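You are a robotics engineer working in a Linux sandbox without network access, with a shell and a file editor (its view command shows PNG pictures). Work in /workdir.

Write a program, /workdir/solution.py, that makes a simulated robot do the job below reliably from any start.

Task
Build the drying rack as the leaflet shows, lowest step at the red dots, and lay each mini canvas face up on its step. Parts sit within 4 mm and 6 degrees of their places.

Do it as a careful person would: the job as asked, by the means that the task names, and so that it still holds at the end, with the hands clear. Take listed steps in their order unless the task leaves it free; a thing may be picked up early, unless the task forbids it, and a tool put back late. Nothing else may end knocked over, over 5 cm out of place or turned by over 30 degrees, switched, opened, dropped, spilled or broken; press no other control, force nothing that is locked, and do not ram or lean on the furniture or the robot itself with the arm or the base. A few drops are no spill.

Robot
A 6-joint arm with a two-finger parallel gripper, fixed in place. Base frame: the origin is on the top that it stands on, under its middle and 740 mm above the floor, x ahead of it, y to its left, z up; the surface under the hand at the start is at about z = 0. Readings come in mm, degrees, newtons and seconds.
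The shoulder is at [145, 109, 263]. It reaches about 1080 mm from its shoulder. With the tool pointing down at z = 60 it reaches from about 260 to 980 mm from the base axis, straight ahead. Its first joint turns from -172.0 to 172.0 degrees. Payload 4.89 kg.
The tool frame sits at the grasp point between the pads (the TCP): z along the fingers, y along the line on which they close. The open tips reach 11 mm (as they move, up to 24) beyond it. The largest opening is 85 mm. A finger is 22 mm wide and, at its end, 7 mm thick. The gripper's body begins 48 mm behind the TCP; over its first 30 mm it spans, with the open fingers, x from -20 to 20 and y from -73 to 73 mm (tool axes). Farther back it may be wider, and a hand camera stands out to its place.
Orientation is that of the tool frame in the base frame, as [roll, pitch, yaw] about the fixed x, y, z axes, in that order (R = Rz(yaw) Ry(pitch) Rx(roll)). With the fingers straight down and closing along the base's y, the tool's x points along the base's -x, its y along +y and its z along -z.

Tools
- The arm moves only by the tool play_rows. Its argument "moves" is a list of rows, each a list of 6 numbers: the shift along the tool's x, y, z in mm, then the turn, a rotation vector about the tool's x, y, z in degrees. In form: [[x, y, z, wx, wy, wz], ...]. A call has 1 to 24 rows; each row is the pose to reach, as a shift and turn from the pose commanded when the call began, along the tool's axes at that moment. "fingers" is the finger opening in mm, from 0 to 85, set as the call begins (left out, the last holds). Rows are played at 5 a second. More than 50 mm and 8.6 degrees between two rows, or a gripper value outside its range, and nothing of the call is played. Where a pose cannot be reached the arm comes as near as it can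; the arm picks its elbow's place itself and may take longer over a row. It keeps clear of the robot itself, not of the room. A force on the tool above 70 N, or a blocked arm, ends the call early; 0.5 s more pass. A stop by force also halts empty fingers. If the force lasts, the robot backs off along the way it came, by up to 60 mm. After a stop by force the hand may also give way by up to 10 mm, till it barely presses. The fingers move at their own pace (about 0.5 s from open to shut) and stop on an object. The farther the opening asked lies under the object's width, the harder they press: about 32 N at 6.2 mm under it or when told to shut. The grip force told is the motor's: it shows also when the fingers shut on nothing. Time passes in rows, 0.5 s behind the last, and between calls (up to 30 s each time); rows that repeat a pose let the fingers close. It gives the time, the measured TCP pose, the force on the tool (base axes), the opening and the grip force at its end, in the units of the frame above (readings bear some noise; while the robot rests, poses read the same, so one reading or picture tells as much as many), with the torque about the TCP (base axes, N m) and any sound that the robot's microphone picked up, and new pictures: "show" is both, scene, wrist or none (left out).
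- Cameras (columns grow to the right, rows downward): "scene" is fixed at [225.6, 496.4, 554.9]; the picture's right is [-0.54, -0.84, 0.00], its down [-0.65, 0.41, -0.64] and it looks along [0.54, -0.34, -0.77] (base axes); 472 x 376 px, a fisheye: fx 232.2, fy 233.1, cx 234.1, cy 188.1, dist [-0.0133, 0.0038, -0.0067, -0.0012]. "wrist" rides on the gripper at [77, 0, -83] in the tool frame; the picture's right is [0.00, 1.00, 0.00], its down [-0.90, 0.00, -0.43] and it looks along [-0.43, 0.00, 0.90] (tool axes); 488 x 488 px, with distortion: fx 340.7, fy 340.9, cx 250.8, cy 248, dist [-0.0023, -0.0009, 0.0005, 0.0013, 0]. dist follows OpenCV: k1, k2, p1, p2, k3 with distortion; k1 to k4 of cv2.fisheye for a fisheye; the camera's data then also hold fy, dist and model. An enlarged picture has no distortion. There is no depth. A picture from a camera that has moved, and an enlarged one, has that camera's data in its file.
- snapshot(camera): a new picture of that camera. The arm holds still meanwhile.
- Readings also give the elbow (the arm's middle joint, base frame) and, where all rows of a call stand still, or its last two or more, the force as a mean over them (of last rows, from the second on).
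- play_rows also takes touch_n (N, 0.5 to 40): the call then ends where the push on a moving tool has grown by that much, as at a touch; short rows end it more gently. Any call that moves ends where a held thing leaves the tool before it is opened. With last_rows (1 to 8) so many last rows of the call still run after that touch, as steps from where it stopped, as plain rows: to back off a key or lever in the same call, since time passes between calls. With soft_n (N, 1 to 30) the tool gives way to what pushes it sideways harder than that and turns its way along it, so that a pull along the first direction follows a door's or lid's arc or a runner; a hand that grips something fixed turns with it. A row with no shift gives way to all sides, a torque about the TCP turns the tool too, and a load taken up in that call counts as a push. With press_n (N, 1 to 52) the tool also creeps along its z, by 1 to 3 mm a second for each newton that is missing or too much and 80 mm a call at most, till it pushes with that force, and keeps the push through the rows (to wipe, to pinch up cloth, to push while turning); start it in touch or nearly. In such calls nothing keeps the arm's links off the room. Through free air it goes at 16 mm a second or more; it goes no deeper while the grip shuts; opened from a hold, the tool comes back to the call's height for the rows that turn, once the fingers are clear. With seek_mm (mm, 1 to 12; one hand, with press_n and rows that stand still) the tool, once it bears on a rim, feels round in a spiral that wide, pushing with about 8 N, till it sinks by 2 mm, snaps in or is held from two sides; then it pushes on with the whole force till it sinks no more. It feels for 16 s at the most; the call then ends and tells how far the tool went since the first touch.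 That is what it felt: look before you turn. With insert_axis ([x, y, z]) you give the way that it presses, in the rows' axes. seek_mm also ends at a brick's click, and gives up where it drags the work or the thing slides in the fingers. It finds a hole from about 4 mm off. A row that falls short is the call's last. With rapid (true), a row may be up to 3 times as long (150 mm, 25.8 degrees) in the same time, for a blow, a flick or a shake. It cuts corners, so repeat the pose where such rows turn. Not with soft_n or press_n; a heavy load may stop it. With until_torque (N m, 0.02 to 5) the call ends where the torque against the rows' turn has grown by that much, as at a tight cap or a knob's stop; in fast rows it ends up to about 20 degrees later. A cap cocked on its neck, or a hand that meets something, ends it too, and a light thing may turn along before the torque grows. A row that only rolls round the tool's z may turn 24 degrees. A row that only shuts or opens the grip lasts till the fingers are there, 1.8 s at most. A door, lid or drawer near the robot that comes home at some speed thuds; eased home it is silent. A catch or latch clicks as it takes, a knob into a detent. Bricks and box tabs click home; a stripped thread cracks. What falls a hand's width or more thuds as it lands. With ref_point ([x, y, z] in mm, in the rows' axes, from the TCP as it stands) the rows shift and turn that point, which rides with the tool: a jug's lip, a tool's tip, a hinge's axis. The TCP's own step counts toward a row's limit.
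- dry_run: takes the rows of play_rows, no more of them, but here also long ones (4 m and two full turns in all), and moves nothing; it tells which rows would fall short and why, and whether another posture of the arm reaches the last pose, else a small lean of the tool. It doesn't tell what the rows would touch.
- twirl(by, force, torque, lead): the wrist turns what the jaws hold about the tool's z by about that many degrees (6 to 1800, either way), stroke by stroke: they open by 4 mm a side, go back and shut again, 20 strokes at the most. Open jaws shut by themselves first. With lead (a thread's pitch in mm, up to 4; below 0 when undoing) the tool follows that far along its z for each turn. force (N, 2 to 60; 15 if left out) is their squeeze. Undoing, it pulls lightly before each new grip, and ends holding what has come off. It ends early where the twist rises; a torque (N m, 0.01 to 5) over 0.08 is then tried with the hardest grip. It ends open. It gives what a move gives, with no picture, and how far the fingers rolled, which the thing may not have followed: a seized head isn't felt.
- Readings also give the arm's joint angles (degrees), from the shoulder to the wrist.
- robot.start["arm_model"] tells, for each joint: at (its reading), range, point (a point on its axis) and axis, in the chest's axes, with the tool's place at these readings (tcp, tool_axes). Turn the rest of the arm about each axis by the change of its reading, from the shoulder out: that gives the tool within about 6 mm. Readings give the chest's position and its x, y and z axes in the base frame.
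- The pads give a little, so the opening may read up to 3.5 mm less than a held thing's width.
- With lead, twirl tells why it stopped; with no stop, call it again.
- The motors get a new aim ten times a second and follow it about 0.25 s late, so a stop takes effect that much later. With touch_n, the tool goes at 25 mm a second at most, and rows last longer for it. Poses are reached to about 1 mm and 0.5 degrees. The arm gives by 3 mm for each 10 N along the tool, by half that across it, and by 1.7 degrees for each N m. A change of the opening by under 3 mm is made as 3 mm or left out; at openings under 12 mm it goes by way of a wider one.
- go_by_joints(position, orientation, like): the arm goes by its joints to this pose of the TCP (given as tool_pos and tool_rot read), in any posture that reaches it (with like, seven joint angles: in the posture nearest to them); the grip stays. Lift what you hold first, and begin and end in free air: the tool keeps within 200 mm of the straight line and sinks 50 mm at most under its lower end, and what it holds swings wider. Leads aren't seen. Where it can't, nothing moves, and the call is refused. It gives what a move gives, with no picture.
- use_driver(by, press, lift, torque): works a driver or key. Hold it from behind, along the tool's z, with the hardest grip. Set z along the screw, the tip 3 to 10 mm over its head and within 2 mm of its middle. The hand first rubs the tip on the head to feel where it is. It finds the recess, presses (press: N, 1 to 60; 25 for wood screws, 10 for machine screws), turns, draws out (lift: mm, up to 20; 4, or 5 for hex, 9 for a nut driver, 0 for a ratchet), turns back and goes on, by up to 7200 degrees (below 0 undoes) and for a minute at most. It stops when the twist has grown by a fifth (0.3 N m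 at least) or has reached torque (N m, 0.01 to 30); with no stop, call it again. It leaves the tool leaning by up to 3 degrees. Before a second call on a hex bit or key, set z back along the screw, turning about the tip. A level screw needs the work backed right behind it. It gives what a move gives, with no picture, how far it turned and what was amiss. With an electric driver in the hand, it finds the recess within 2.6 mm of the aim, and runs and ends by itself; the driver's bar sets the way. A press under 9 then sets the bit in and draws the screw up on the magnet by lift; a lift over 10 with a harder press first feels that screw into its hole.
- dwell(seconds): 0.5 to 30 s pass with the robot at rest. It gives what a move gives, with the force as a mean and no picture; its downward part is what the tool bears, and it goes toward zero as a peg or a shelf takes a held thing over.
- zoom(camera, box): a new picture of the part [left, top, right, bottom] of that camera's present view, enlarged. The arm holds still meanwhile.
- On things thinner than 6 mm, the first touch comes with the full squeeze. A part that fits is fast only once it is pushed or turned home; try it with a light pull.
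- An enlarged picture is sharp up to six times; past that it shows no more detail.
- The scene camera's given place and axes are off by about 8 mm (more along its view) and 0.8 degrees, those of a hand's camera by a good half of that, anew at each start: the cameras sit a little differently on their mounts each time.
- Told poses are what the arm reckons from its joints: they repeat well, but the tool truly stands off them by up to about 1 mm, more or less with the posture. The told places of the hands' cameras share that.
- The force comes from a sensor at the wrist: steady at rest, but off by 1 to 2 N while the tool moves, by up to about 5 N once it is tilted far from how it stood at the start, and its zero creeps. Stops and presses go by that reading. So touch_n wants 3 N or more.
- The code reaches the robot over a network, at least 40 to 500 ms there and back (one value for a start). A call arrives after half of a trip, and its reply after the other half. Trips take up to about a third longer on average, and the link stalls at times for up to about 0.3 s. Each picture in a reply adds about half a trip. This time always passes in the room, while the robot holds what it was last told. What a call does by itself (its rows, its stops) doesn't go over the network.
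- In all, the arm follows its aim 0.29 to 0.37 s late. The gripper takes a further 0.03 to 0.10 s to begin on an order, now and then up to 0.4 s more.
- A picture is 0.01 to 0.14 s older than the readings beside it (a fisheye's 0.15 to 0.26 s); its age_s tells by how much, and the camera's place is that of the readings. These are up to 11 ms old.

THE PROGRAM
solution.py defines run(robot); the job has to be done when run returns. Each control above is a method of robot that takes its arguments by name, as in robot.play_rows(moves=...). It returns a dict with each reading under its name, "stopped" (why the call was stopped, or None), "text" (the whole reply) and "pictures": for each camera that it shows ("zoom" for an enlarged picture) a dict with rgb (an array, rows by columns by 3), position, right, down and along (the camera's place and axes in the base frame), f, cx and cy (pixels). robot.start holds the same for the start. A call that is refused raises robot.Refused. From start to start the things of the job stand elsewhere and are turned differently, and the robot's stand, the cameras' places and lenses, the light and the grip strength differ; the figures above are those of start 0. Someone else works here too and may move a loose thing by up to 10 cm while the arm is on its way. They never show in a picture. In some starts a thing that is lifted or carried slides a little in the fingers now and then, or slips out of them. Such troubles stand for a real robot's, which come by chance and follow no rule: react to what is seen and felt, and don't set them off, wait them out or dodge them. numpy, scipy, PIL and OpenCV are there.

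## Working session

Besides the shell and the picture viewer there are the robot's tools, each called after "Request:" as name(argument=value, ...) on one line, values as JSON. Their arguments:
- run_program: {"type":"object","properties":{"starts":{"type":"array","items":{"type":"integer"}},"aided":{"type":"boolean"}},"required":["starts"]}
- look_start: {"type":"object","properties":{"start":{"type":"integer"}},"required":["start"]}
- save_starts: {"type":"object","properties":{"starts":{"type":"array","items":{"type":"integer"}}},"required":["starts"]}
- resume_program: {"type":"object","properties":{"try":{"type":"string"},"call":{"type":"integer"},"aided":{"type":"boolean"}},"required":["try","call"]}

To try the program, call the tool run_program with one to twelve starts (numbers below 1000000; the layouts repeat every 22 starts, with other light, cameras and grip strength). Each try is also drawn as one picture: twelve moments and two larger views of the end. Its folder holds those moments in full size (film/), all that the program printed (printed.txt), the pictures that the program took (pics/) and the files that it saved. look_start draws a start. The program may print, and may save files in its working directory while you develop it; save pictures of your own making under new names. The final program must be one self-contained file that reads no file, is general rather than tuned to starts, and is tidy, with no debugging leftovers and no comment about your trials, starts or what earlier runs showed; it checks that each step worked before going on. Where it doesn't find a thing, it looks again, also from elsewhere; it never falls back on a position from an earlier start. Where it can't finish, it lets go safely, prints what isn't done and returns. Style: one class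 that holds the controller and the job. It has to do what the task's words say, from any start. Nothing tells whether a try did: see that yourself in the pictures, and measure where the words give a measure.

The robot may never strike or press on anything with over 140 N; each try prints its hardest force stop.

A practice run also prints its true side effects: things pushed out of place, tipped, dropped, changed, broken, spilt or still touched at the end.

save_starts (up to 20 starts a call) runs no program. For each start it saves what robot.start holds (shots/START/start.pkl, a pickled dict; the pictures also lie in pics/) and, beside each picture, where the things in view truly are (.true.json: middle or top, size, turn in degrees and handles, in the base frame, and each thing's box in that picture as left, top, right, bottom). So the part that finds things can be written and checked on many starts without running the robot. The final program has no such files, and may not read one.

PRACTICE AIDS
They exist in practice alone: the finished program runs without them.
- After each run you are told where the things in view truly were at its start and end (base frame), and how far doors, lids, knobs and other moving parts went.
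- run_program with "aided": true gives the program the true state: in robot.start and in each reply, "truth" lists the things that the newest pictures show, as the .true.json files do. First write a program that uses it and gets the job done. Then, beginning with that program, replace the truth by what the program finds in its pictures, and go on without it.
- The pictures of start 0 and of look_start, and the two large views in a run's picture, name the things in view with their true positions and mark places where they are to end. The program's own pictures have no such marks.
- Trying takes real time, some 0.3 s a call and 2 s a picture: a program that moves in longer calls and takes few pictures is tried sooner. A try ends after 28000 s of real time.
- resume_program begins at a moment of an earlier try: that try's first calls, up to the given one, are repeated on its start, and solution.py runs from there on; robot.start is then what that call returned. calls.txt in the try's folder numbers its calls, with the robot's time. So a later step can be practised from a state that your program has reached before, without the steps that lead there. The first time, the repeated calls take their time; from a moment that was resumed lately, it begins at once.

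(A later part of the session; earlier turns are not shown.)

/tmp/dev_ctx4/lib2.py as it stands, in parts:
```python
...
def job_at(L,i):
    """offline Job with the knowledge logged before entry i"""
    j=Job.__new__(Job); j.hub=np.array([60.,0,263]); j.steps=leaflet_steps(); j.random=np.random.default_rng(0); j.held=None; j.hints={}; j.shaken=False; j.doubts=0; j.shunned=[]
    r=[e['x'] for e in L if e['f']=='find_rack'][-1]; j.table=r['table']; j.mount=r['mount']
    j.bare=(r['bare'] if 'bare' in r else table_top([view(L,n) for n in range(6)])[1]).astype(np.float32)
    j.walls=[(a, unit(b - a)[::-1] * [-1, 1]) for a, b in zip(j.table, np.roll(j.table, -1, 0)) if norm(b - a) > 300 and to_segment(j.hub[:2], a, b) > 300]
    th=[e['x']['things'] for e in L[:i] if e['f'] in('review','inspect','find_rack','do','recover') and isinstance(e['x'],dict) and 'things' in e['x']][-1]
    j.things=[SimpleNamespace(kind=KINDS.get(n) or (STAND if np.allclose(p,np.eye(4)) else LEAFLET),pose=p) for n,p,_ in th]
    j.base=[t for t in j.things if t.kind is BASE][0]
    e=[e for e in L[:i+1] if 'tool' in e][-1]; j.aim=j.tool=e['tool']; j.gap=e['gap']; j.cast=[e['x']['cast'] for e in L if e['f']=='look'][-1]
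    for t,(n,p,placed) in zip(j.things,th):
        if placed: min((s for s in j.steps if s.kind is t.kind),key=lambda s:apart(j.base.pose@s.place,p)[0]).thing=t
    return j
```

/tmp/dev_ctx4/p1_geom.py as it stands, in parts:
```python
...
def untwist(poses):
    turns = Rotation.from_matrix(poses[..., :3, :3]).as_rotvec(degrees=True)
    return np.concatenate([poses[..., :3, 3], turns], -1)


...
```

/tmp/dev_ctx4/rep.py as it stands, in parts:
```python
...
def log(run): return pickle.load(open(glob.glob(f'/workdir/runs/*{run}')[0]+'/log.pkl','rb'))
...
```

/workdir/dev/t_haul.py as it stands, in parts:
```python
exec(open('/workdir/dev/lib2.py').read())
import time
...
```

Request:
run_program(starts=[49,51,54,56,57,58,59,60,61,62], aided=true)

```text
start 49: the program ran to its end; ended at 883 s after 456 calls; force stops 0; side effects: none; picture: runs/039_start49/film.png
truly, at the start (base frame, mm): drip tray middle [517.0, -116.0, 15.0], turned -44.0 degrees; stepped side middle [251.0, 235.0, 72.0], turned -44.0 degrees; stepped side middle [284.0, 204.0, 72.0], turned -44.0 degrees; wooden rail middle [106.0, 345.0, 14.0], turned -48.0 degrees; wooden rail middle [133.0, 369.0, 14.0], turned -48.0 degrees; wooden rail middle [160.0, 393.0, 14.0], turned -48.0 degrees; wooden rail middle [187.0, 417.0, 14.0], turned -48.0 degrees; wooden rail middle [213.0, 441.0, 14.0], turned -48.0 degrees; wooden rail middle [240.0, 466.0, 14.0], turned -48.0 degrees; green mini canvas middle [737.0, -238.0, 9.0], turned 127.0 degrees; magenta mini canvas middle [810.0, -135.0, 9.0], turned -45.0 degrees; violet mini canvas middle [583.0, -311.0, 9.0], turned -97.0 degrees; leaflet middle [621.0, 181.0, 133.0], turned -50.0 degrees; oak base middle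 [384.0, 54.0, 18.0], turned -45.0 degrees; side stand middle [268.0, 219.0, 13.0], turned -44.0 degrees
truly, at the end (base frame, mm): drip tray middle [385.0, 56.0, 44.0], turned 135.0 degrees; stepped side middle [322.0, 117.0, 77.0], turned -45.0 degrees; stepped side middle [446.0, -8.0, 77.0], turned -45.0 degrees; wooden rail middle [322.0, -8.0, 77.0], turned 135.0 degrees; wooden rail middle [345.0, 15.0, 77.0], turned 135.0 degrees; wooden rail middle [373.0, 43.0, 107.0], turned 135.0 degrees; wooden rail middle [396.0, 66.0, 107.0], turned 135.0 degrees; wooden rail middle [424.0, 94.0, 137.0], turned 135.0 degrees; wooden rail middle [447.0, 117.0, 137.0], turned 135.0 degrees; green mini canvas middle [333.0, 3.0, 91.0], turned -44.0 degrees; magenta mini canvas middle [384.0, 54.0, 121.0], turned -45.0 degrees; violet mini canvas middle [435.0, 105.0, 151.0], turned -45.0 degrees; leaflet middle [621.0, 181.0, 133.0], turned -50.0 degrees; oak base middle [384.0, 54.0, 18.0], turned -45.0 degrees; side stand middle [268.0, 219.0, 13.0], turned -44.0 degrees
The rack is built and the canvases lie on it.

start 51: the program ran to its end; ended at 966 s after 473 calls; force stops 0; side effects: none; picture: runs/039_start51/film.png
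truly, at the start (base frame, mm): drip tray middle [267.0, -355.0, 15.0], turned -93.0 degrees; stepped side middle [344.0, 86.0, 72.0], turned -83.0 degrees; stepped side middle [350.0, 41.0, 72.0], turned -83.0 degrees; wooden rail middle [157.0, 307.0, 14.0], turned -114.0 degrees; wooden rail middle [190.0, 293.0, 14.0], turned -114.0 degrees; wooden rail middle [223.0, 278.0, 14.0], turned -114.0 degrees; wooden rail middle [256.0, 263.0, 14.0], turned -114.0 degrees; wooden rail middle [289.0, 249.0, 14.0], turned -114.0 degrees; wooden rail middle [322.0, 234.0, 14.0], turned -114.0 degrees; green mini canvas middle [314.0, -539.0, 9.0], turned -98.0 degrees; magenta mini canvas middle [420.0, -619.0, 9.0], turned 93.0 degrees; violet mini canvas middle [149.0, -541.0, 9.0], turned 101.0 degrees; leaflet middle [568.0, -259.0, 133.0], turned -90.0 degrees; oak base middle [310.0, -133.0, 18.0], turned -90.0 degrees
truly, at the end (base frame, mm): drip tray middle [308.0, -133.0, 44.0], turned 90.0 degrees; stepped side middle [310.0, -45.0, 77.0], turned -90.0 degrees; stepped side middle [310.0, -221.0, 77.0], turned -90.0 degrees; wooden rail middle [398.0, -132.0, 137.0], turned 90.0 degrees; wooden rail middle [366.0, -134.0, 137.0], turned 90.0 degrees; wooden rail middle [327.0, -134.0, 107.0], turned 90.0 degrees; wooden rail middle [294.0, -134.0, 107.0], turned 90.0 degrees; wooden rail middle [254.0, -133.0, 77.0], turned 90.0 degrees; wooden rail middle [222.0, -134.0, 77.0], turned 90.0 degrees; green mini canvas middle [238.0, -134.0, 91.0], turned -89.0 degrees; magenta mini canvas middle [310.0, -133.0, 121.0], turned -90.0 degrees; violet mini canvas middle [382.0, -133.0, 151.0], turned -90.0 degrees; leaflet middle [568.0, -259.0, 133.0],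 turned -90.0 degrees; oak base middle [310.0, -133.0, 18.0], turned -90.0 degrees; side stand middle [347.0, 64.0, 13.0], turned -83.0 degrees
The rack is built and the canvases lie on it.

start 54: the program ran to its end; ended at 1940 s after 966 calls; force stops 0; side effects: none; picture: runs/039_start54/film.png
truly, at the start (base frame, mm): drip tray middle [467.0, -24.0, 15.0], turned -46.0 degrees; stepped side middle [183.0, 298.0, 72.0], turned -38.0 degrees; stepped side middle [219.0, 270.0, 72.0], turned -38.0 degrees; wooden rail middle [57.0, 388.0, 14.0], turned -30.0 degrees; wooden rail middle [75.0, 419.0, 14.0], turned -30.0 degrees; wooden rail middle [93.0, 450.0, 14.0], turned -30.0 degrees; wooden rail middle [111.0, 481.0, 14.0], turned -30.0 degrees; wooden rail middle [129.0, 513.0, 14.0], turned -30.0 degrees; wooden rail middle [147.0, 544.0, 14.0], turned -30.0 degrees; green mini canvas middle [645.0, -169.0, 9.0], turned -39.0 degrees; magenta mini canvas middle [764.0, 11.0, 9.0], turned 30.0 degrees; violet mini canvas middle [431.0, -302.0, 9.0], turned 65.0 degrees; leaflet middle [593.0, 226.0, 133.0], turned -43.0 degrees; oak base middle [313.0, 125.0, 18.0], turned -45.0 degrees
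truly, at the end (base frame, mm): drip tray middle [312.0, 125.0, 44.0], turned -45.0 degrees; stepped side middle [250.0, 187.0, 77.0], turned -45.0 degrees; stepped side middle [373.0, 63.0, 77.0], turned -45.0 degrees; wooden rail middle [249.0, 63.0, 77.0], turned 135.0 degrees; wooden rail middle [272.0, 86.0, 77.0], turned 135.0 degrees; wooden rail middle [300.0, 114.0, 107.0], turned 135.0 degrees; wooden rail middle [322.0, 137.0, 107.0], turned 135.0 degrees; wooden rail middle [350.0, 166.0, 137.0], turned 135.0 degrees; wooden rail middle [373.0, 188.0, 137.0], turned -45.0 degrees; green mini canvas middle [262.0, 73.0, 91.0], turned -45.0 degrees; magenta mini canvas middle [315.0, 123.0, 121.0], turned -45.0 degrees; violet mini canvas middle [397.0, -97.0, 9.0], turned 149.0 degrees; leaflet middle [466.0, 264.0, 112.0], turned -62.0 degrees; oak base middle [312.0, 125.0, 18.0], turned -45.0 degrees; side stand middle [201.0, 284.0, 13.0], turned -38.0 degrees
Taking up the green canvas again: there is no clear way
Taking up the violet canvas again: the violet canvas slipped out
Taking up the rail again: there is no clear way
Taking up the rail again: the rail cannot be gripped
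Taking up the rail again: the place cannot be looked at
Taking up the rail again: no rail is to be seen
Taking up the green canvas again: there is no clear way
Not in place: rail, violet canvas

start 56: the program ran to its end; ended at 765 s after 410 calls; force stops 0; side effects: none; picture: runs/039_start56/film.png
truly, at the start (base frame, mm): drip tray middle [314.0, -171.0, 15.0], turned -88.0 degrees; stepped side middle [316.0, 272.0, 72.0], turned -93.0 degrees; stepped side middle [313.0, 227.0, 72.0], turned -93.0 degrees; wooden rail middle [248.0, 499.0, 14.0], turned -120.0 degrees; wooden rail middle [279.0, 481.0, 14.0], turned -120.0 degrees; wooden rail middle [310.0, 463.0, 14.0], turned -120.0 degrees; wooden rail middle [342.0, 446.0, 14.0], turned -120.0 degrees; wooden rail middle [373.0, 428.0, 14.0], turned -120.0 degrees; wooden rail middle [404.0, 410.0, 14.0], turned -120.0 degrees; green mini canvas middle [353.0, -368.0, 9.0], turned -93.0 degrees; magenta mini canvas middle [530.0, -374.0, 9.0], turned 42.0 degrees; violet mini canvas middle [205.0, -350.0, 9.0], turned -153.0 degrees; leaflet middle [551.0, -25.0, 133.0], turned -90.0 degrees; oak base middle [310.0, 67.0, 18.0], turned -90.0 degrees
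truly, at the end (base frame, mm): drip tray middle [312.0, 66.0, 44.0], turned -90.0 degrees; stepped side middle [311.0, 155.0, 77.0], turned -90.0 degrees; stepped side middle [310.0, -21.0, 77.0], turned -90.0 degrees; wooden rail middle [399.0, 67.0, 137.0], turned 90.0 degrees; wooden rail middle [366.0, 67.0, 137.0], turned 90.0 degrees; wooden rail middle [326.0, 66.0, 107.0], turned 90.0 degrees; wooden rail middle [294.0, 67.0, 107.0], turned 90.0 degrees; wooden rail middle [255.0, 68.0, 77.0], turned 90.0 degrees; wooden rail middle [223.0, 67.0, 77.0], turned 90.0 degrees; green mini canvas middle [240.0, 68.0, 91.0], turned -90.0 degrees; magenta mini canvas middle [311.0, 67.0, 121.0], turned -91.0 degrees; violet mini canvas middle [383.0, 66.0, 151.0], turned -90.0 degrees; leaflet middle [551.0, -25.0, 133.0], turned -90.0 degrees; oak base middle [310.0, 67.0, 18.0], turned -90.0 degrees; side stand middle [315.0, 250.0, 13.0], turned -93.0 degrees
The rack is built and the canvases lie on it.

start 57: the program ran to its end; ended at 837 s after 410 calls; force stops 0; side effects: none; picture: runs/039_start57/film.png
truly, at the start (base frame, mm): drip tray middle [304.0, -149.0, 15.0], turned -85.0 degrees; stepped side middle [300.0, 284.0, 72.0], turned -91.0 degrees; stepped side middle [299.0, 239.0, 72.0], turned -91.0 degrees; wooden rail middle [209.0, 461.0, 14.0], turned -80.0 degrees; wooden rail middle [244.0, 467.0, 14.0], turned -80.0 degrees; wooden rail middle [280.0, 473.0, 14.0], turned -80.0 degrees; wooden rail middle [315.0, 479.0, 14.0], turned -80.0 degrees; wooden rail middle [351.0, 485.0, 14.0], turned -80.0 degrees; wooden rail middle [386.0, 491.0, 14.0], turned -80.0 degrees; green mini canvas middle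 [361.0, -368.0, 9.0], turned -91.0 degrees; magenta mini canvas middle [577.0, -321.0, 9.0], turned 158.0 degrees; violet mini canvas middle [203.0, -368.0, 9.0], turned 33.0 degrees; leaflet middle [559.0, 61.0, 133.0], turned -91.0 degrees; oak base middle [310.0, 67.0, 18.0], turned -90.0 degrees
truly, at the end (base frame, mm): drip tray middle [311.0, 67.0, 44.0], turned -90.0 degrees; stepped side middle [310.0, 155.0, 77.0], turned -90.0 degrees; stepped side middle [310.0, -21.0, 77.0], turned -90.0 degrees; wooden rail middle [255.0, 67.0, 77.0], turned 90.0 degrees; wooden rail middle [222.0, 67.0, 77.0], turned 90.0 degrees; wooden rail middle [294.0, 68.0, 107.0], turned 90.0 degrees; wooden rail middle [326.0, 68.0, 107.0], turned 90.0 degrees; wooden rail middle [366.0, 66.0, 137.0], turned 90.0 degrees; wooden rail middle [399.0, 67.0, 137.0], turned 90.0 degrees; green mini canvas middle [239.0, 67.0, 91.0], turned -90.0 degrees; magenta mini canvas middle [311.0, 67.0, 121.0], turned -90.0 degrees; violet mini canvas middle [383.0, 67.0, 151.0], turned -90.0 degrees; leaflet middle [559.0, 61.0, 133.0], turned -91.0 degrees; oak base middle [310.0, 67.0, 18.0], turned -90.0 degrees; side stand middle [299.0, 261.0, 13.0], turned -91.0 degrees
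The rack is built and the canvases lie on it.

start 58: the program ran to its end; ended at 1105 s after 541 calls; force stops 0; side effects: none; picture: runs/039_start58/film.png
truly, at the start (base frame, mm): drip tray middle [358.0, -157.0, 15.0], turned 100.0 degrees; stepped side middle [323.0, 281.0, 72.0], turned -103.0 degrees; stepped side middle [313.0, 237.0, 72.0], turned -103.0 degrees; wooden rail middle [185.0, 525.0, 14.0], turned -122.0 degrees; wooden rail middle [216.0, 506.0, 14.0], turned -122.0 degrees; wooden rail middle [246.0, 487.0, 14.0], turned -122.0 degrees; wooden rail middle [277.0, 468.0, 14.0], turned -122.0 degrees; wooden rail middle [307.0, 449.0, 14.0], turned -122.0 degrees; wooden rail middle [338.0, 430.0, 14.0], turned -122.0 degrees; green mini canvas middle [328.0, -414.0, 9.0], turned -101.0 degrees; magenta mini canvas middle [459.0, -357.0, 9.0], turned 110.0 degrees; violet mini canvas middle [98.0, -307.0, 9.0], turned -131.0 degrees; leaflet middle [584.0, 7.0, 133.0], turned -90.0 degrees; oak base middle [310.0, 67.0, 18.0], turned -90.0 degrees
truly, at the end (base frame, mm): drip tray middle [311.0, 66.0, 44.0], turned -90.0 degrees; stepped side middle [310.0, 155.0, 77.0], turned -90.0 degrees; stepped side middle [310.0, -21.0, 77.0], turned -90.0 degrees; wooden rail middle [398.0, 66.0, 137.0], turned 90.0 degrees; wooden rail middle [366.0, 66.0, 137.0], turned 90.0 degrees; wooden rail middle [327.0, 66.0, 107.0], turned 90.0 degrees; wooden rail middle [294.0, 66.0, 107.0], turned 90.0 degrees; wooden rail middle [254.0, 67.0, 77.0], turned 90.0 degrees; wooden rail middle [222.0, 67.0, 77.0], turned 90.0 degrees; green mini canvas middle [238.0, 68.0, 91.0], turned -90.0 degrees; magenta mini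 canvas middle [310.0, 66.0, 121.0], turned -90.0 degrees; violet mini canvas middle [383.0, 65.0, 151.0], turned -90.0 degrees; leaflet middle [584.0, 7.0, 133.0], turned -90.0 degrees; oak base middle [310.0, 67.0, 18.0], turned -90.0 degrees; side stand middle [318.0, 259.0, 13.0], turned -103.0 degrees
Taking up the tray again: the tray does not go down in its place
Taking up the magenta canvas again: the magenta canvas slipped out
The rack is built and the canvases lie on it.

start 59: the program ran to its end; ended at 860 s after 422 calls; force stops 0; side effects: none; picture: runs/039_start59/film.png
truly, at the start (base frame, mm): drip tray middle [458.0, -53.0, 15.0], turned -38.0 degrees; stepped side middle [177.0, 302.0, 72.0], turned -52.0 degrees; stepped side middle [204.0, 267.0, 72.0], turned -52.0 degrees; wooden rail middle [-3.0, 403.0, 14.0], turned -64.0 degrees; wooden rail middle [29.0, 419.0, 14.0], turned -64.0 degrees; wooden rail middle [61.0, 434.0, 14.0], turned -64.0 degrees; wooden rail middle [94.0, 450.0, 14.0], turned -64.0 degrees; wooden rail middle [126.0, 466.0, 14.0], turned -64.0 degrees; wooden rail middle [159.0, 482.0, 14.0], turned -64.0 degrees; green mini canvas middle [628.0, -152.0, 9.0], turned -42.0 degrees; magenta mini canvas middle [698.0, 34.0, 9.0], turned -82.0 degrees; violet mini canvas middle [501.0, -327.0, 9.0], turned 173.0 degrees
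truly, at the end (base frame, mm): drip tray middle [313.0, 125.0, 44.0], turned 135.0 degrees; stepped side middle [251.0, 188.0, 77.0], turned -45.0 degrees; stepped side middle [376.0, 63.0, 77.0], turned -45.0 degrees; wooden rail middle [376.0, 187.0, 137.0], turned 135.0 degrees; wooden rail middle [353.0, 165.0, 137.0], turned 135.0 degrees; wooden rail middle [325.0, 136.0, 107.0], turned 135.0 degrees; wooden rail middle [303.0, 113.0, 107.0], turned 135.0 degrees; wooden rail middle [274.0, 86.0, 77.0], turned 135.0 degrees; wooden rail middle [252.0, 63.0, 77.0], turned 135.0 degrees; green mini canvas middle [262.0, 73.0, 91.0], turned -45.0 degrees; magenta mini canvas middle [313.0, 126.0, 121.0], turned -45.0 degrees; violet mini canvas middle [364.0, 176.0, 151.0], turned -45.0 degrees; leaflet middle [511.0, 299.0, 133.0], turned -42.0 degrees; oak base middle [313.0, 125.0, 18.0], turned -45.0 degrees; side stand middle [191.0, 284.0, 13.0], turned -52.0 degrees
The rack is built and the canvases lie on it.

start 60: the program ran to its end; ended at 1040 s after 490 calls; force stops 0; side effects: none; picture: runs/039_start60/film.png
truly, at the start (base frame, mm): drip tray middle [344.0, -148.0, 15.0], turned -91.0 degrees; stepped side middle [319.0, 293.0, 72.0], turned -91.0 degrees; stepped side middle [318.0, 248.0, 72.0], turned -91.0 degrees; wooden rail middle [241.0, 441.0, 14.0], turned -71.0 degrees; wooden rail middle [275.0, 452.0, 14.0], turned -71.0 degrees; wooden rail middle [309.0, 464.0, 14.0], turned -71.0 degrees; wooden rail middle [344.0, 475.0, 14.0], turned -71.0 degrees; wooden rail middle [378.0, 487.0, 14.0], turned -71.0 degrees; wooden rail middle [412.0, 498.0, 14.0], turned -71.0 degrees; green mini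 canvas middle [325.0, -368.0, 9.0], turned -90.0 degrees; magenta mini canvas middle [502.0, -397.0, 9.0], turned 70.0 degrees; violet mini canvas middle [144.0, -310.0, 9.0], turned -21.0 degrees; leaflet middle [575.0, -26.0, 133.0], turned -90.0 degrees; oak base middle [310.0, 67.0, 18.0], turned -90.0 degrees
truly, at the end (base frame, mm): drip tray middle [311.0, 67.0, 44.0], turned -90.0 degrees; stepped side middle [309.0, 155.0, 77.0], turned -90.0 degrees; stepped side middle [310.0, -21.0, 77.0], turned -90.0 degrees; wooden rail middle [222.0, 67.0, 77.0], turned 90.0 degrees; wooden rail middle [254.0, 67.0, 77.0], turned 90.0 degrees; wooden rail middle [293.0, 67.0, 107.0], turned 90.0 degrees; wooden rail middle [326.0, 66.0, 107.0], turned 90.0 degrees; wooden rail middle [366.0, 67.0, 137.0], turned 90.0 degrees; wooden rail middle [398.0, 68.0, 137.0], turned 90.0 degrees; green mini canvas middle [238.0, 67.0, 91.0], turned -90.0 degrees; magenta mini canvas middle [311.0, 67.0, 121.0], turned -90.0 degrees; violet mini canvas middle [382.0, 68.0, 151.0], turned -89.0 degrees; leaflet middle [575.0, -26.0, 133.0], turned -90.0 degrees; oak base middle [310.0, 67.0, 18.0], turned -90.0 degrees; side stand middle [318.0, 270.0, 13.0], turned -91.0 degrees
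Taking up the rail again: the rail slipped out
Taking up the violet canvas again: the violet canvas slipped out
The rack is built and the canvases lie on it.

start 61: the program ran to its end; ended at 1563 s after 693 calls; force stops 0; side effects: none; picture: runs/039_start61/film.png
truly, at the start (base frame, mm): drip tray middle [92.0, -297.0, 15.0], turned -137.0 degrees; stepped side middle [434.0, -50.0, 72.0], turned -133.0 degrees; stepped side middle [404.0, -83.0, 72.0], turned -133.0 degrees; wooden rail middle [400.0, 195.0, 14.0], turned -110.0 degrees; wooden rail middle [434.0, 183.0, 14.0], turned -110.0 degrees; wooden rail middle [468.0, 170.0, 14.0], turned -110.0 degrees; wooden rail middle [501.0, 158.0, 14.0], turned -110.0 degrees; wooden rail middle [535.0, 145.0, 14.0], turned -110.0 degrees; wooden rail middle [569.0, 133.0, 14.0], turned -110.0 degrees; green mini canvas middle [35.0, -494.0, 9.0], turned -99.0 degrees; magenta mini canvas middle [140.0, -601.0, 9.0], turned -126.0 degrees; violet mini canvas middle [-167.0, -351.0, 9.0], turned 17.0 degrees; leaflet middle [395.0, -413.0, 133.0], turned -136.0 degrees; side stand middle [419.0, -67.0, 13.0], turned -133.0 degrees; oak base middle [267.0, -172.0, 18.0], turned -135.0 degrees
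truly, at the end (base frame, mm): drip tray middle [297.0, -202.0, 44.0], turned 45.0 degrees; stepped side middle [359.0, -140.0, 77.0], turned -135.0 degrees; stepped side middle [234.0, -263.0, 77.0], turned -135.0 degrees; wooden rail middle [285.0, -191.0, 107.0], turned 45.0 degrees; wooden rail middle [235.0, -139.0, 77.0], turned 45.0 degrees; wooden rail middle [257.0, -162.0, 77.0], turned 45.0 degrees; wooden rail middle [307.0, -214.0, 107.0], turned 45.0 degrees; wooden rail middle [336.0, -242.0, 137.0], turned -135.0 degrees; wooden rail middle [358.0, -264.0, 137.0], turned 45.0 degrees; green mini canvas middle [245.0, -150.0, 91.0], turned -135.0 degrees; magenta mini canvas middle [296.0, -202.0, 121.0], turned -135.0 degrees; violet mini canvas middle [346.0, -253.0, 151.0], turned -135.0 degrees; leaflet middle [397.0, -415.0, 133.0], turned -136.0 degrees; oak base middle [296.0, -202.0, 18.0], turned -135.0 degrees; side stand middle [419.0, -67.0, 13.0], turned -133.0 degrees
Taking up the tray again: the tray is not where it was
Taking up the tray again: the tray slipped out
Taking up the tray again: the tray does not go down in its place
Taking up the rail again: the rail does not go down in its place
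Taking up the violet canvas again: the violet canvas is not where it was
Taking up the violet canvas again: the violet canvas slid in the fingers
The rack is built and the canvases lie on it.

start 62: the program ran to its end; ended at 880 s after 414 calls; force stops 0; side effects: none; picture: runs/039_start62/film.png
truly, at the start (base frame, mm): drip tray middle [325.0, -549.0, 15.0], turned -94.0 degrees; stepped side middle [287.0, -124.0, 72.0], turned -93.0 degrees; stepped side middle [285.0, -168.0, 72.0], turned -93.0 degrees; wooden rail middle [370.0, 5.0, 14.0], turned -63.0 degrees; wooden rail middle [403.0, 21.0, 14.0], turned -63.0 degrees; wooden rail middle [435.0, 38.0, 14.0], turned -63.0 degrees; wooden rail middle [467.0, 54.0, 14.0], turned -63.0 degrees; wooden rail middle [499.0, 70.0, 14.0], turned -63.0 degrees; wooden rail middle [531.0, 86.0, 14.0], turned -63.0 degrees; green mini canvas middle [295.0, -783.0, 9.0], turned 84.0 degrees; magenta mini canvas middle [473.0, -730.0, 9.0], turned 159.0 degrees; violet mini canvas middle [92.0, -727.0, 9.0], turned 12.0 degrees; leaflet middle [562.0, -380.0, 133.0], turned -88.0 degrees; oak base middle [310.0, -333.0, 18.0], turned -90.0 degrees; side stand middle [286.0, -146.0, 13.0], turned -93.0 degrees; rail cradle middle [451.0, 46.0, 7.0], turned 27.0 degrees
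truly, at the end (base frame, mm): drip tray middle [312.0, -333.0, 44.0], turned -90.0 degrees; stepped side middle [310.0, -245.0, 77.0], turned -90.0 degrees; stepped side middle [310.0, -421.0, 77.0], turned -90.0 degrees; wooden rail middle [222.0, -333.0, 77.0], turned 90.0 degrees; wooden rail middle [254.0, -333.0, 77.0], turned 90.0 degrees; wooden rail middle [294.0, -333.0, 107.0], turned 90.0 degrees; wooden rail middle [326.0, -333.0, 107.0], turned 90.0 degrees; wooden rail middle [366.0, -333.0, 137.0], turned 90.0 degrees; wooden rail middle [398.0, -334.0, 137.0], turned 90.0 degrees; green mini canvas middle [238.0, -333.0, 91.0], turned -90.0 degrees; magenta mini canvas middle [310.0, -333.0, 121.0], turned -90.0 degrees; violet mini canvas middle [382.0, -333.0, 151.0], turned -90.0 degrees; oak base middle [310.0, -333.0, 18.0], turned -90.0 degrees; leaflet middle [562.0, -380.0, 133.0], turned -88.0 degrees; side stand middle [286.0, -146.0, 13.0], turned -93.0 degrees
The rack is built and the canvases lie on it.
```

```bash
cd /workdir; python3 dev/rep.py b 039 | cut -c1-600
```

```text
039_start49 t883 END 12 seen worst 2.2 tray side.. z10.0 | side.. z10.5 <<292 >> | mage. (hand q0.40/0.70 [0.2 -0.8 0.1 p-0.2 y0.3]). z-0.2
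039_start51 t966 END 12 seen worst 2.0 tray tray. (hand q0.46/0.56 [-3.7 -0.5 3.8 p6.1 y2.2])..... z0.4 <<232 >> | viol. (hand q0.52/0.70 [0.4 0.2 0.1 p0.4 y-0.1]). z-0.1
039_start54 t1939 END 12 seen worst 309.7 violet canvas side. (hand q0.42/0.53 [-0.8 0.8 1.6 p0.7 y-0.4]). z10.1 | rail... z0.6 | rail... z0.1 | gree. <<620 ere is no clear way')>> | gree. z-0.0. <<658 ere is no clear way')>> | gree. z0.7. <<696 ere is no clear way')>> | gree. z0.3. (hand q0.48/0.65 [-4.8 -0.4 -0.8 p5.1 y0.1]). z-1.2 | mage. (hand q0.39/0.72 [1.3 -0.5 -2.6 p5.2 y0.0]). z-0.1 <<817 >> | viol. <<885 the violet canvas slipped out')>> | viol rec <<965 >> | rail rec.. z0.2 <<1064 ere is no clear way')>> | rail <<1072 ere is no clear way')>> | rail <<1076 he rail cannot be gripped')
039_start56 t765 END 12 seen worst 2.3 green canvas 
039_start57 t836 END 12 seen worst 1.1 violet canvas viol. (hand q0.47/0.69 [0.3 0.4 0.3 p0.1 y-0.2]). z-0.4
039_start58 t1105 END 12 seen worst 2.3 violet canvas tray....... (hand q0.46/0.64 [-2.2 -0.5 4.9 p1.0 y1.6]) z42.2 <<214 the tray does not go down in its place')>> | tray. z0.7.. z1.1 <<297 >> | side. (hand q0.43/0.56 [-1.4 -0.1 1.6 p1.1 y-0.3]). z0.2 | mage. <<804 the magenta canvas slipped out')>> | mage rec. (hand q0.36/0.73 [0.0 -0.4 0.1 p0.1 y-0.4]). z-0.0
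039_start59 t860 END 12 seen worst 1.5 rail 
039_start60 t1040 END 12 seen worst 1.1 violet canvas side.. z7.0 | rail. <<533 the rail slipped out')>> | rail rec.. z-0.4 | viol. <<797 the violet canvas slipped out')>> | viol rec.. z0.4
039_start61 t1563 END 12 seen worst 1.4 rail tray.. <<177 the tray is not where it was')>> | tray rec. <<254 the tray slipped out')>> | tray rec. (hand q0.25/0.58 [-15.5 -0.9 9.2 p14.7 y0.4]) <<341 the tray slipped out')>> | tray rec. (hand q0.36/0.20 [-4.0 0.3 72.5 p0.0 y-7.9]) <<443 the tray does not go down in its place')>> | tray (hand q0.35/0.21 [-4.0 0.3 72.5 p0.0 y-7.9]).. rec.. z0.2 | side.. z6.7 | rail. (hand q0.26/0.65 [0.3 0.7 0.5 p9.6 y-0.2]). z0.5 | rail. (hand q0.34/0.48 [-5.4 -0.3 10.8 p70.9 y-0.2]) z76.1 <<915 the rail does not go down in its place')>> | rail.. rec.. z-0.1 | ma
039_start62 t879 END 12 seen worst 2.0 tray gree. (hand q0.60/0.80 [-0.3 -0.1 -1.0 p0.3 y0.2]). z0.2
```

```bash
cd /workdir; cat > /tmp/a.py <<'E'
exec(open('/workdir/dev/lib2.py').read())
L=log('039_start54'); last=None
for i,e in enumerate(L[:1100]):
    if e['f']=='look':
        t=[t for t in e['truth'] if t[0]=='leaflet']
        if t and (last is None or norm(np.subtract(t[0][1],last))>2): print(i,'leaflet',t[0][1:4]); last=t[0][1]
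    if e['f']=='play' and i>820 and 'fingers' not in e['x']['opt']: print(i,'t%.0f'%e['t'],e['calls'],e['x']['n'],e['tool'][:3,3],e['tool'][:3,2],e['force'],(e['stopped'] or '')[:50])
    if e['f']=='find_rack': print([(n,untwist(p)) for n,p,_ in e['x']['things'] if n=='leaflet'])
E
python3 /tmp/a.py | head -50; python3 dev/rep.py 039_start54 860 1080 | grep -v "search" | cut -c1-200 | head -60
```

```text
31 leaflet ([593.0, 226.0, 133.0], -43.0, 0)
[('leaflet', array([527.5, 158.8,   0. , -12.3,  27.9,  46.6]))]
782 leaflet ([504.0, 222.0, 106.0], -60.0, 86)
821 t976 466 20 [313.8 124.7 191.2] [-0. -0. -1.] [0.3, 0.6, -0.1] 
823 t978 467 6 [313.7 124.8 160. ] [-0.  0. -1.] [0.3, -0.6, 0.0] 
827 t980 469 3 [313.6 124.8 160. ] [-0.  0. -1.] [0.2, -0.5, -0.4] 
828 t984 470 18 [313.9 125.  135. ] [-0.  0. -1.] [0.4, -0.3, 0.3] 
830 t988 472 8 [313.8 124.7 169.2] [-0.  0. -1.] [0.6, 0.0, -0.7] 
836 t990 474 3 [313.7 124.7 179.4] [-0.  0. -1.] [0.6, -0.7, -0.9] 
838 t992 476 7 [310.8 125.1 179.2] [-0.  0. -1.] [0.1, -1.0, -0.6] 
844 t994 478 5 [310.9 124.9 144.4] [-0.  0. -1.] [0.2, -0.2, -0.4] 
845 t996 479 12 [310.7 125.1 135.1] [-0.  0. -1.] [0.2, -0.2, 1.2] stopped in row 9: the force on the tool changed by
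848 t1000 481 7 [310.6 125.  184.7] [-0.  0. -1.] [-0.4, 0.0, -0.6] 
851 t1004 483 17 [300.1 167.  334.2] [-0.  -0.2 -1. ] [-0.7, -1.7, -0.9] 
855 t1007 486 8 [412.1 128.5 315.7] [-0.5 -0.  -0.9] [-0.4, -1.4, 0.1] 
867 t1020 492 35 [ 432.4 -301.1   79.4] [ 0. -0. -1.] [-0.1, -1.0, 0.5] 
869 t1022 493 6 [ 432.  -301.    47.4] [ 0. -0. -1.] [-0.3, -0.1, 0.1] 
873 t1024 495 3 [ 431.  -301.3   47.6] [ 0. -0. -1.] [0.0, -0.9, 0.5] 
874 t1028 496 18 [ 431.3 -301.6   22.3] [ 0. -0. -1.] [0.1, -0.4, 0.4] 
876 t1033 498 8 [ 431.1 -301.5   57.3] [ 0. -0. -1.] [-0.5, -0.7, -1.0] 
883 t1040 501 57 [397.  -95.4 229.2] [-0. -0. -1.] [-0.2, -0.9, -0.4] stopped in row 24: the held thing left the tool; t
887 t1043 503 9 [403.4 -32.9 391. ] [-0.1 -0.1 -1. ] [-0.6, -0.6, -0.6] 
891 t1046 506 10 [ 487.5 -184.4  372.5] [-0.4  0.3 -0.9] [-0.7, -0.5, 0.7] 
897 t1052 509 13 [435.7  25.3 232.7] [-0.2 -0.4 -0.9] [-0.1, -1.5, -0.4] 
901 t1056 512 11 [313.4 -73.1 252.3] [ 0.2 -0.1 -1. ] [1.0, 0.0, 0.7] 
905 t1059 515 11 [ 365.4 -222.   231.8] [ 0.   0.5 -0.9] [0.7, 0.3, 0.4] 
909 t1064 518 16 [ 558.4 -117.5  204.8] [-0.7  0.1 -0.7] [-0.2, -1.5, 1.0] 
935 t1079 521 20 [300.1 167.7 333.2] [-0.  -0.2 -1. ] [0.4, -0.8, -0.7] 
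939 t1082 524 8 [412.3 128.8 316.1] [-0.5 -0.  -0.9] [-0.2, -1.1, 0.0] 
949 t1087 527 9 [324.2  48.8 294. ] [-0.1  0.3 -0.9] [0.3, 0.8, -0.7] 
953 t1090 530 12 [356.9 226.7 277.2] [-0.2 -0.5 -0.8] [-0.7, -1.7, -0.3] 
967 t1097 533 8 [332.8 234.7 390.5] [-0.  -0.2 -1. ] [0.2, -0.6, -0.4] 
971 t1100 536 10 [500.5 193.4 373.7] [-0.5 -0.1 -0.9] [-0.1, -0.6, -0.1] 
978 t1107 540 14 [243.5 225.  288.1] [ 0.1 -0.6 -0.8] [0.1, -1.4, 0.4] 
982 t1113 543 24 [255.5  72.4 334.7] [ 0.1  0.  -1. ] [0.5, -0.4, 0.1] 
986 t1116 546 10 [344.4 -32.3 302.9] [-0.3  0.4 -0.9] [0.5, 0.8, -0.2] 
990 t1120 549 13 [451.5 145.  273.7] [-0.7 -0.2 -0.7] [-0.7, -0.9, 0.2] 
1029 t1138 554 30 [332.4 104.  189.5] [ 0. -0. -1.] [0.5, 0.2, 0.7] 
1031 t1140 555 6 [332.9 104.1 160.5] [-0.  0. -1.] [0.0, -0.9, 0.2] 
1035 t1141 557 3 [331.7 104.2 160.5] [-0.  0. -1.] [0.4, -0.7, 0.7] 
1036 t1146 558 18 [331.2 104.9 135.2] [-0.  0. -1.] [0.8, -0.5, 0.7] 
1038 t1150 560 8 [331.2 104.8 170.1] [-0.  0. -1.] [0.3, -0.5, -1.0] 
1044 t1152 562 7 [331.2 104.3 260. ] [-0.  0. -1.] [0.2, -0.1, -0.8] 
1046 t1170 566 65 [790.   27.6  57. ] [-0.  0. -1.] [1.0, -0.4, -0.2] 
1052 t1172 568 5 [789.1  27.5  32.9] [ 0. -0. -1.] [0.8, -0.3, 0.0] 
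1053 t1175 569 12 [789.4  27.4  22.8] [-0. -0. -1.] [0.0, -0.1, 1.0] stopped in row 11: the force on the tool changed b
1056 t1179 571 8 [789.1  27.5  72.7] [-0. -0. -1.] [-0.2, -0.2, 0.2] 
1092 t1242 579 75 [402.6 105.1 598.5] [-0.1 -0.  -1. ] [0.0, -0.8, -0.3] 
1096 t1245 582 12 [ 391.  -140.7  599.6] [-0.  0. -1.] [0.5, -1.0, 0.0] 
860  fit magenta canvas [100, 101] q0.59 moved [ 0.7 -0.  -0.  -0.  -0.   0.4] [0.5 -0.5 0.2 p-0.1 y0.5]
861  fit magenta canvas [100, 101] q0.59 moved [-5.1  0.  -0.  -0.   0.   0.2] [1.3 -0.5 0.2 p-0.1 y0.6]
863 DO t1007 call 487 cpu3 
864 PLAN violet canvas True grip [  0.    0.  -13.9   0.    0.    0. ] to [362.4 176.1 151.2   0.1  -0.  135.1] cpu1
865  play {'fingers': 61} left [-0.1  0.   0. ] gap 60.8 [-0.8, -0.8, 0.0]  
871  fit violet canvas [102] q0.66 moved [ 1.1 -0.6  0.  -0.  -0.   0.1] [-0.2 -0.6 -0.5 p-0.0 y-0.1]
872  fit violet canvas [102] q0.56 moved [-0.3  0.   0.  -0.  -0.   0. ] [-6.5 -0.6 -0.5 p-0.0 y-0.1]
874  play {'touch_n': 5} left [ 0.8 -0.  -0.1] gap 60.8 [0.1, -0.4, 0.4]  
875  play {'fingers': 43.8} left [ 0.8 -0.  -0. ] gap 50.7 [0.1, -0.4, 0.4]  
879  fit violet canvas [103] q0.74 moved [ 0.1 -0.1  0.2 -0.  -0.1  0.1] [-0.4 -0.2 0.6 p-0.1 y0.0]
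880  fit violet canvas [103] q0.74 moved [ 0.1 -0.1  0.2 -0.  -0.1  0.1] [-0.4 -0.2 0.6 p-0.1 y-0.0]
883  play {} left [  34.5 -271.4   29.3] gap 44.1 [-0.2, -0.9, -0.4] stopped in row 24: the held thing left t Trouble('the violet canvas slipped out')
884 TRAVEL t1040 call 501 cpu2 Trouble('the violet canvas slipped out')
885 DO t1040 call 501 cpu3 Trouble('the violet canvas slipped out')
895  hunt [104, 105] [array([394.4, -93.8,  11.8])]
912  hunt [106, 107, 108, 109] [array([394.7, -93. ,  13.9]), array([393.9, -95.2,  10.9])]
913  fit violet canvas [106, 107, 108, 109] q0.59 moved [ 7.6 -0.9 -4.8  0.   0.   0.2] [-0.4 1.3 0.2 p0.0 y0.5]
914  fit violet canvas [106, 107, 108, 109] q0.59 moved [-0.3 -0.9 -4.8  0.   0.   0.2] [-0.4 1.3 0.1 p0.0 y0.5]
922  fit violet canvas [106, 107, 108, 109] q0.59 moved [ 7.2  1.3 -1.7  0.   0.   0.1] [-0.4 1.3 0.1 p0.0 y0.5]
923  fit violet canvas [106, 107, 108, 109] q0.59 moved [-0.8  1.3 -1.7  0.   0.   0.1] [-0.4 1.3 0.1 p0.0 y0.5]
932  fit violet canvas [106, 107, 108, 109] q0.56 moved [ 3.7  2.6  0.   0.   0.  -0.5] [-0.3 1.4 -0.5 p0.0 y0.5]
933 RECOVER cpu14  [(array([397.4, -95.6,   9.1]), 'tilt 0 yaw -31')] truth [([397.0, -97.0, 9.0], 149.0, 0)]
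943  fit rail [110, 111] q0.65 moved [ 0.8  0.1  0.1 -0.  -0.1 -0.2] [0.6 0.2 -0.1 p-0.2 y-0.1]
944  fit rail [110, 111] q0.65 moved [ 0.8  0.1  0.3 -0.  -0.2 -0.2] [0.5 0.2 0.0 p-0.3 y-0.1]
945  fit rail [110, 111] q0.65 moved [ 4.  0.  0.  0. -0. -0.] [0.6 0.2 -0.1 p-0.2 y-0.1]
946  fit rail [110, 111] q0.42 moved [ 0.8  0.2  0.1 -0.  -0.1 -0.4] [1.4 0.1 -0.1 p-0.2 y-0.3]
947  fit rail [110, 111] q0.41 moved [ 0.8  0.2  0.2 -0.  -0.2 -0.4] [1.3 0.2 -0.1 p-0.3 y-0.3]
956  fit rail [110, 111, 112, 113] q0.48 moved [ 0.9  0.   0.2  0.  -0.  -0.4] [1.4 -0.0 0.0 p-0.2 y-0.3]
957  fit rail [110, 111, 112, 113] q0.49 moved [ 0.9  0.1  0.4 -0.   0.  -0.4] [1.4 0.0 0.2 p-0.1 y-0.3]
958  fit green canvas [110, 111, 112, 113] q0.56 moved [ 4.4 -0.4  0.   0.  -0.  -0.5] [0.5 -0.3 0.2 p-0.1 y-0.4]
959  fit green canvas [110, 111, 112, 113] q0.56 moved [ 4.6 -0.4  0.   0.  -0.  -0.6] [0.7 -0.3 0.2 p-0.1 y-0.5]
960  fit green canvas [110, 111, 112, 113] q0.47 moved [-0.4 -0.   0.  -0.  -0.  -0.1] [-11.9 -0.3 0.2 p-0.1 y-0.5]
961  fit magenta canvas [110, 111, 112, 113] q0.57 moved [ 0.6  0.   0.   0.  -0.  -0.1] [0.3 -0.4 0.2 p-0.1 y-0.0]
962  fit magenta canvas [110, 111, 112, 113] q0.57 moved [ 0.6  0.1  0.   0.  -0.  -0.2] [0.4 -0.4 0.2 p-0.1 y-0.1]
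963  fit magenta canvas [110, 111, 112, 113] q0.51 moved [-0.4 -0.   0.   0.   0.   0.2] [6.9 -0.5 0.2 p-0.1 y0.2]
965 DO t1090 call 531 cpu21 
976  hunt [114, 115] [array([292.1,  85.3,  79.8]), array([249.5, 118. ,  53.5])]
993  hunt [116, 117, 118, 119] [array([278. , 101.4,  50.9]), array([287.6,  91.1,  47.8]), array([278.6, 100.6,  45.1]), array([291.4,  87. ,  48.4])]
994  fit rail [116, 117, 118, 119] q0.40 moved [-5.9  4.3 -8.4  0.  -0.   1.2] [-1.7 -10.6 -34.4 p-0.0 y-0.1]
995  fit rail [116, 117, 118, 119] q0.37 moved [-6.5  3.3 -1.9  0.   0.   0.5] [5.7 -11.8 -27.9 p0.0 y-0.8]
1003  fit rail [116, 117, 118, 119] q0.39 moved [-0.6 -3.2 -1.5 -0.   0.   1.6] [1.3 11.4 -30.7 p0.0 y0.5]
1004  fit rail [116, 117, 118, 119] q0.35 moved [-8.9 -2.9  0.8 -0.   0.   0.1] [1.0 11.8 -28.4 p0.0 y-1.0]
1012  fit rail [116, 117, 118, 119] q0.32 moved [ 4.5 -2.1 -4.7  0.   0.   2.3] [-6.6 12.9 -36.6 p0.0 y1.2]
1013  fit rail [116, 117, 118, 119] q0.39 moved [ 4.1 -3.9  4.2 -0.   0.   1.1] [0.9 10.9 -27.7 p0.0 y-0.1]
1023 RECOVER cpu10  [(array([281.7,  91.3,  44.1]), 'tilt 1 yaw 135')] truth [([250.0, 62.0, 77.0], 135.0, 23), ([273.0, 85.0, 77.0], 135.0, 23)]
1024 PLAN t1120 call 550 cpu0 NoGrip('the rail cannot be gripped')
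1025 PLAN t1120 call 550 cpu0 NoGrip('the rail cannot be gripped')
1026 PLAN magenta canvas True grip [ 30.    0.  -13.9   0.    0.    0. ] to [ 763.8   12.5    8.5   -0.    -0.  -150.2] cpu1
1027  play {'fingers': 61} left [ 0.  -0.2  0. ] gap 61.2 [-0.4, -1.4, 0.4]  
1033  fit magenta canvas [120] q0.67 moved [ 0.7  0.6 -0.   0.   0.   0.2] [1.0 0.2 0.2 p-0.1 y0.1]
1034  fit magenta canvas [120] q0.57 moved [-0.1  0.   0.   0.  -0.   0. ] [-8.1 0.2 0.2 p-0.1 y0.2]
1036  play {'touch_n': 5} left [-0.3  0.5  0.2] gap 61.2 [0.8, -0.5, 0.7]  
1037  play {'fingers': 43.8} left [-0.3  0.5  0.4] gap 50.7 [0.8, -0.4, 1.0]  
1041  fit magenta canvas [121] q0.65 moved [-0.1  0.2 -0.1  0.  -0.   0.2] [1.4 0.1 0.3 p-0.4 y0.1]
1042  fit magenta canvas [121] q0.68 moved [ 0.   0.4 -0.6  0.   0.   0.3] [1.5 0.3 -0.2 p-0.4 y0.2]
1049  fit magenta canvas [122] q0.62 moved [ 0.1 -0.  -0.2 -0.   0.1  0.1] [0.5 -1.2 -0.3 p0.1 y0.1]
1050  fit magenta canvas [122] q0.61 moved [-0.2  0.  -0.1 -0.   0.7 -0. ] [0.2 -1.1 -0.2 p0.7 y-0.0]
1053  play {'touch_n': 5} left [-0.4  0.   5.1] gap 50.7 [0.0, -0.1, 1.0] stopped in row 11: the force on the tool 
1054 SEAT t1175 call 569 cpu0  True [-0.5  0.1  0.2]
1055  play {'fingers': 61} left [0.  0.  0.1] gap 60.8 [0.3, 0.1, 0.5]  
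```

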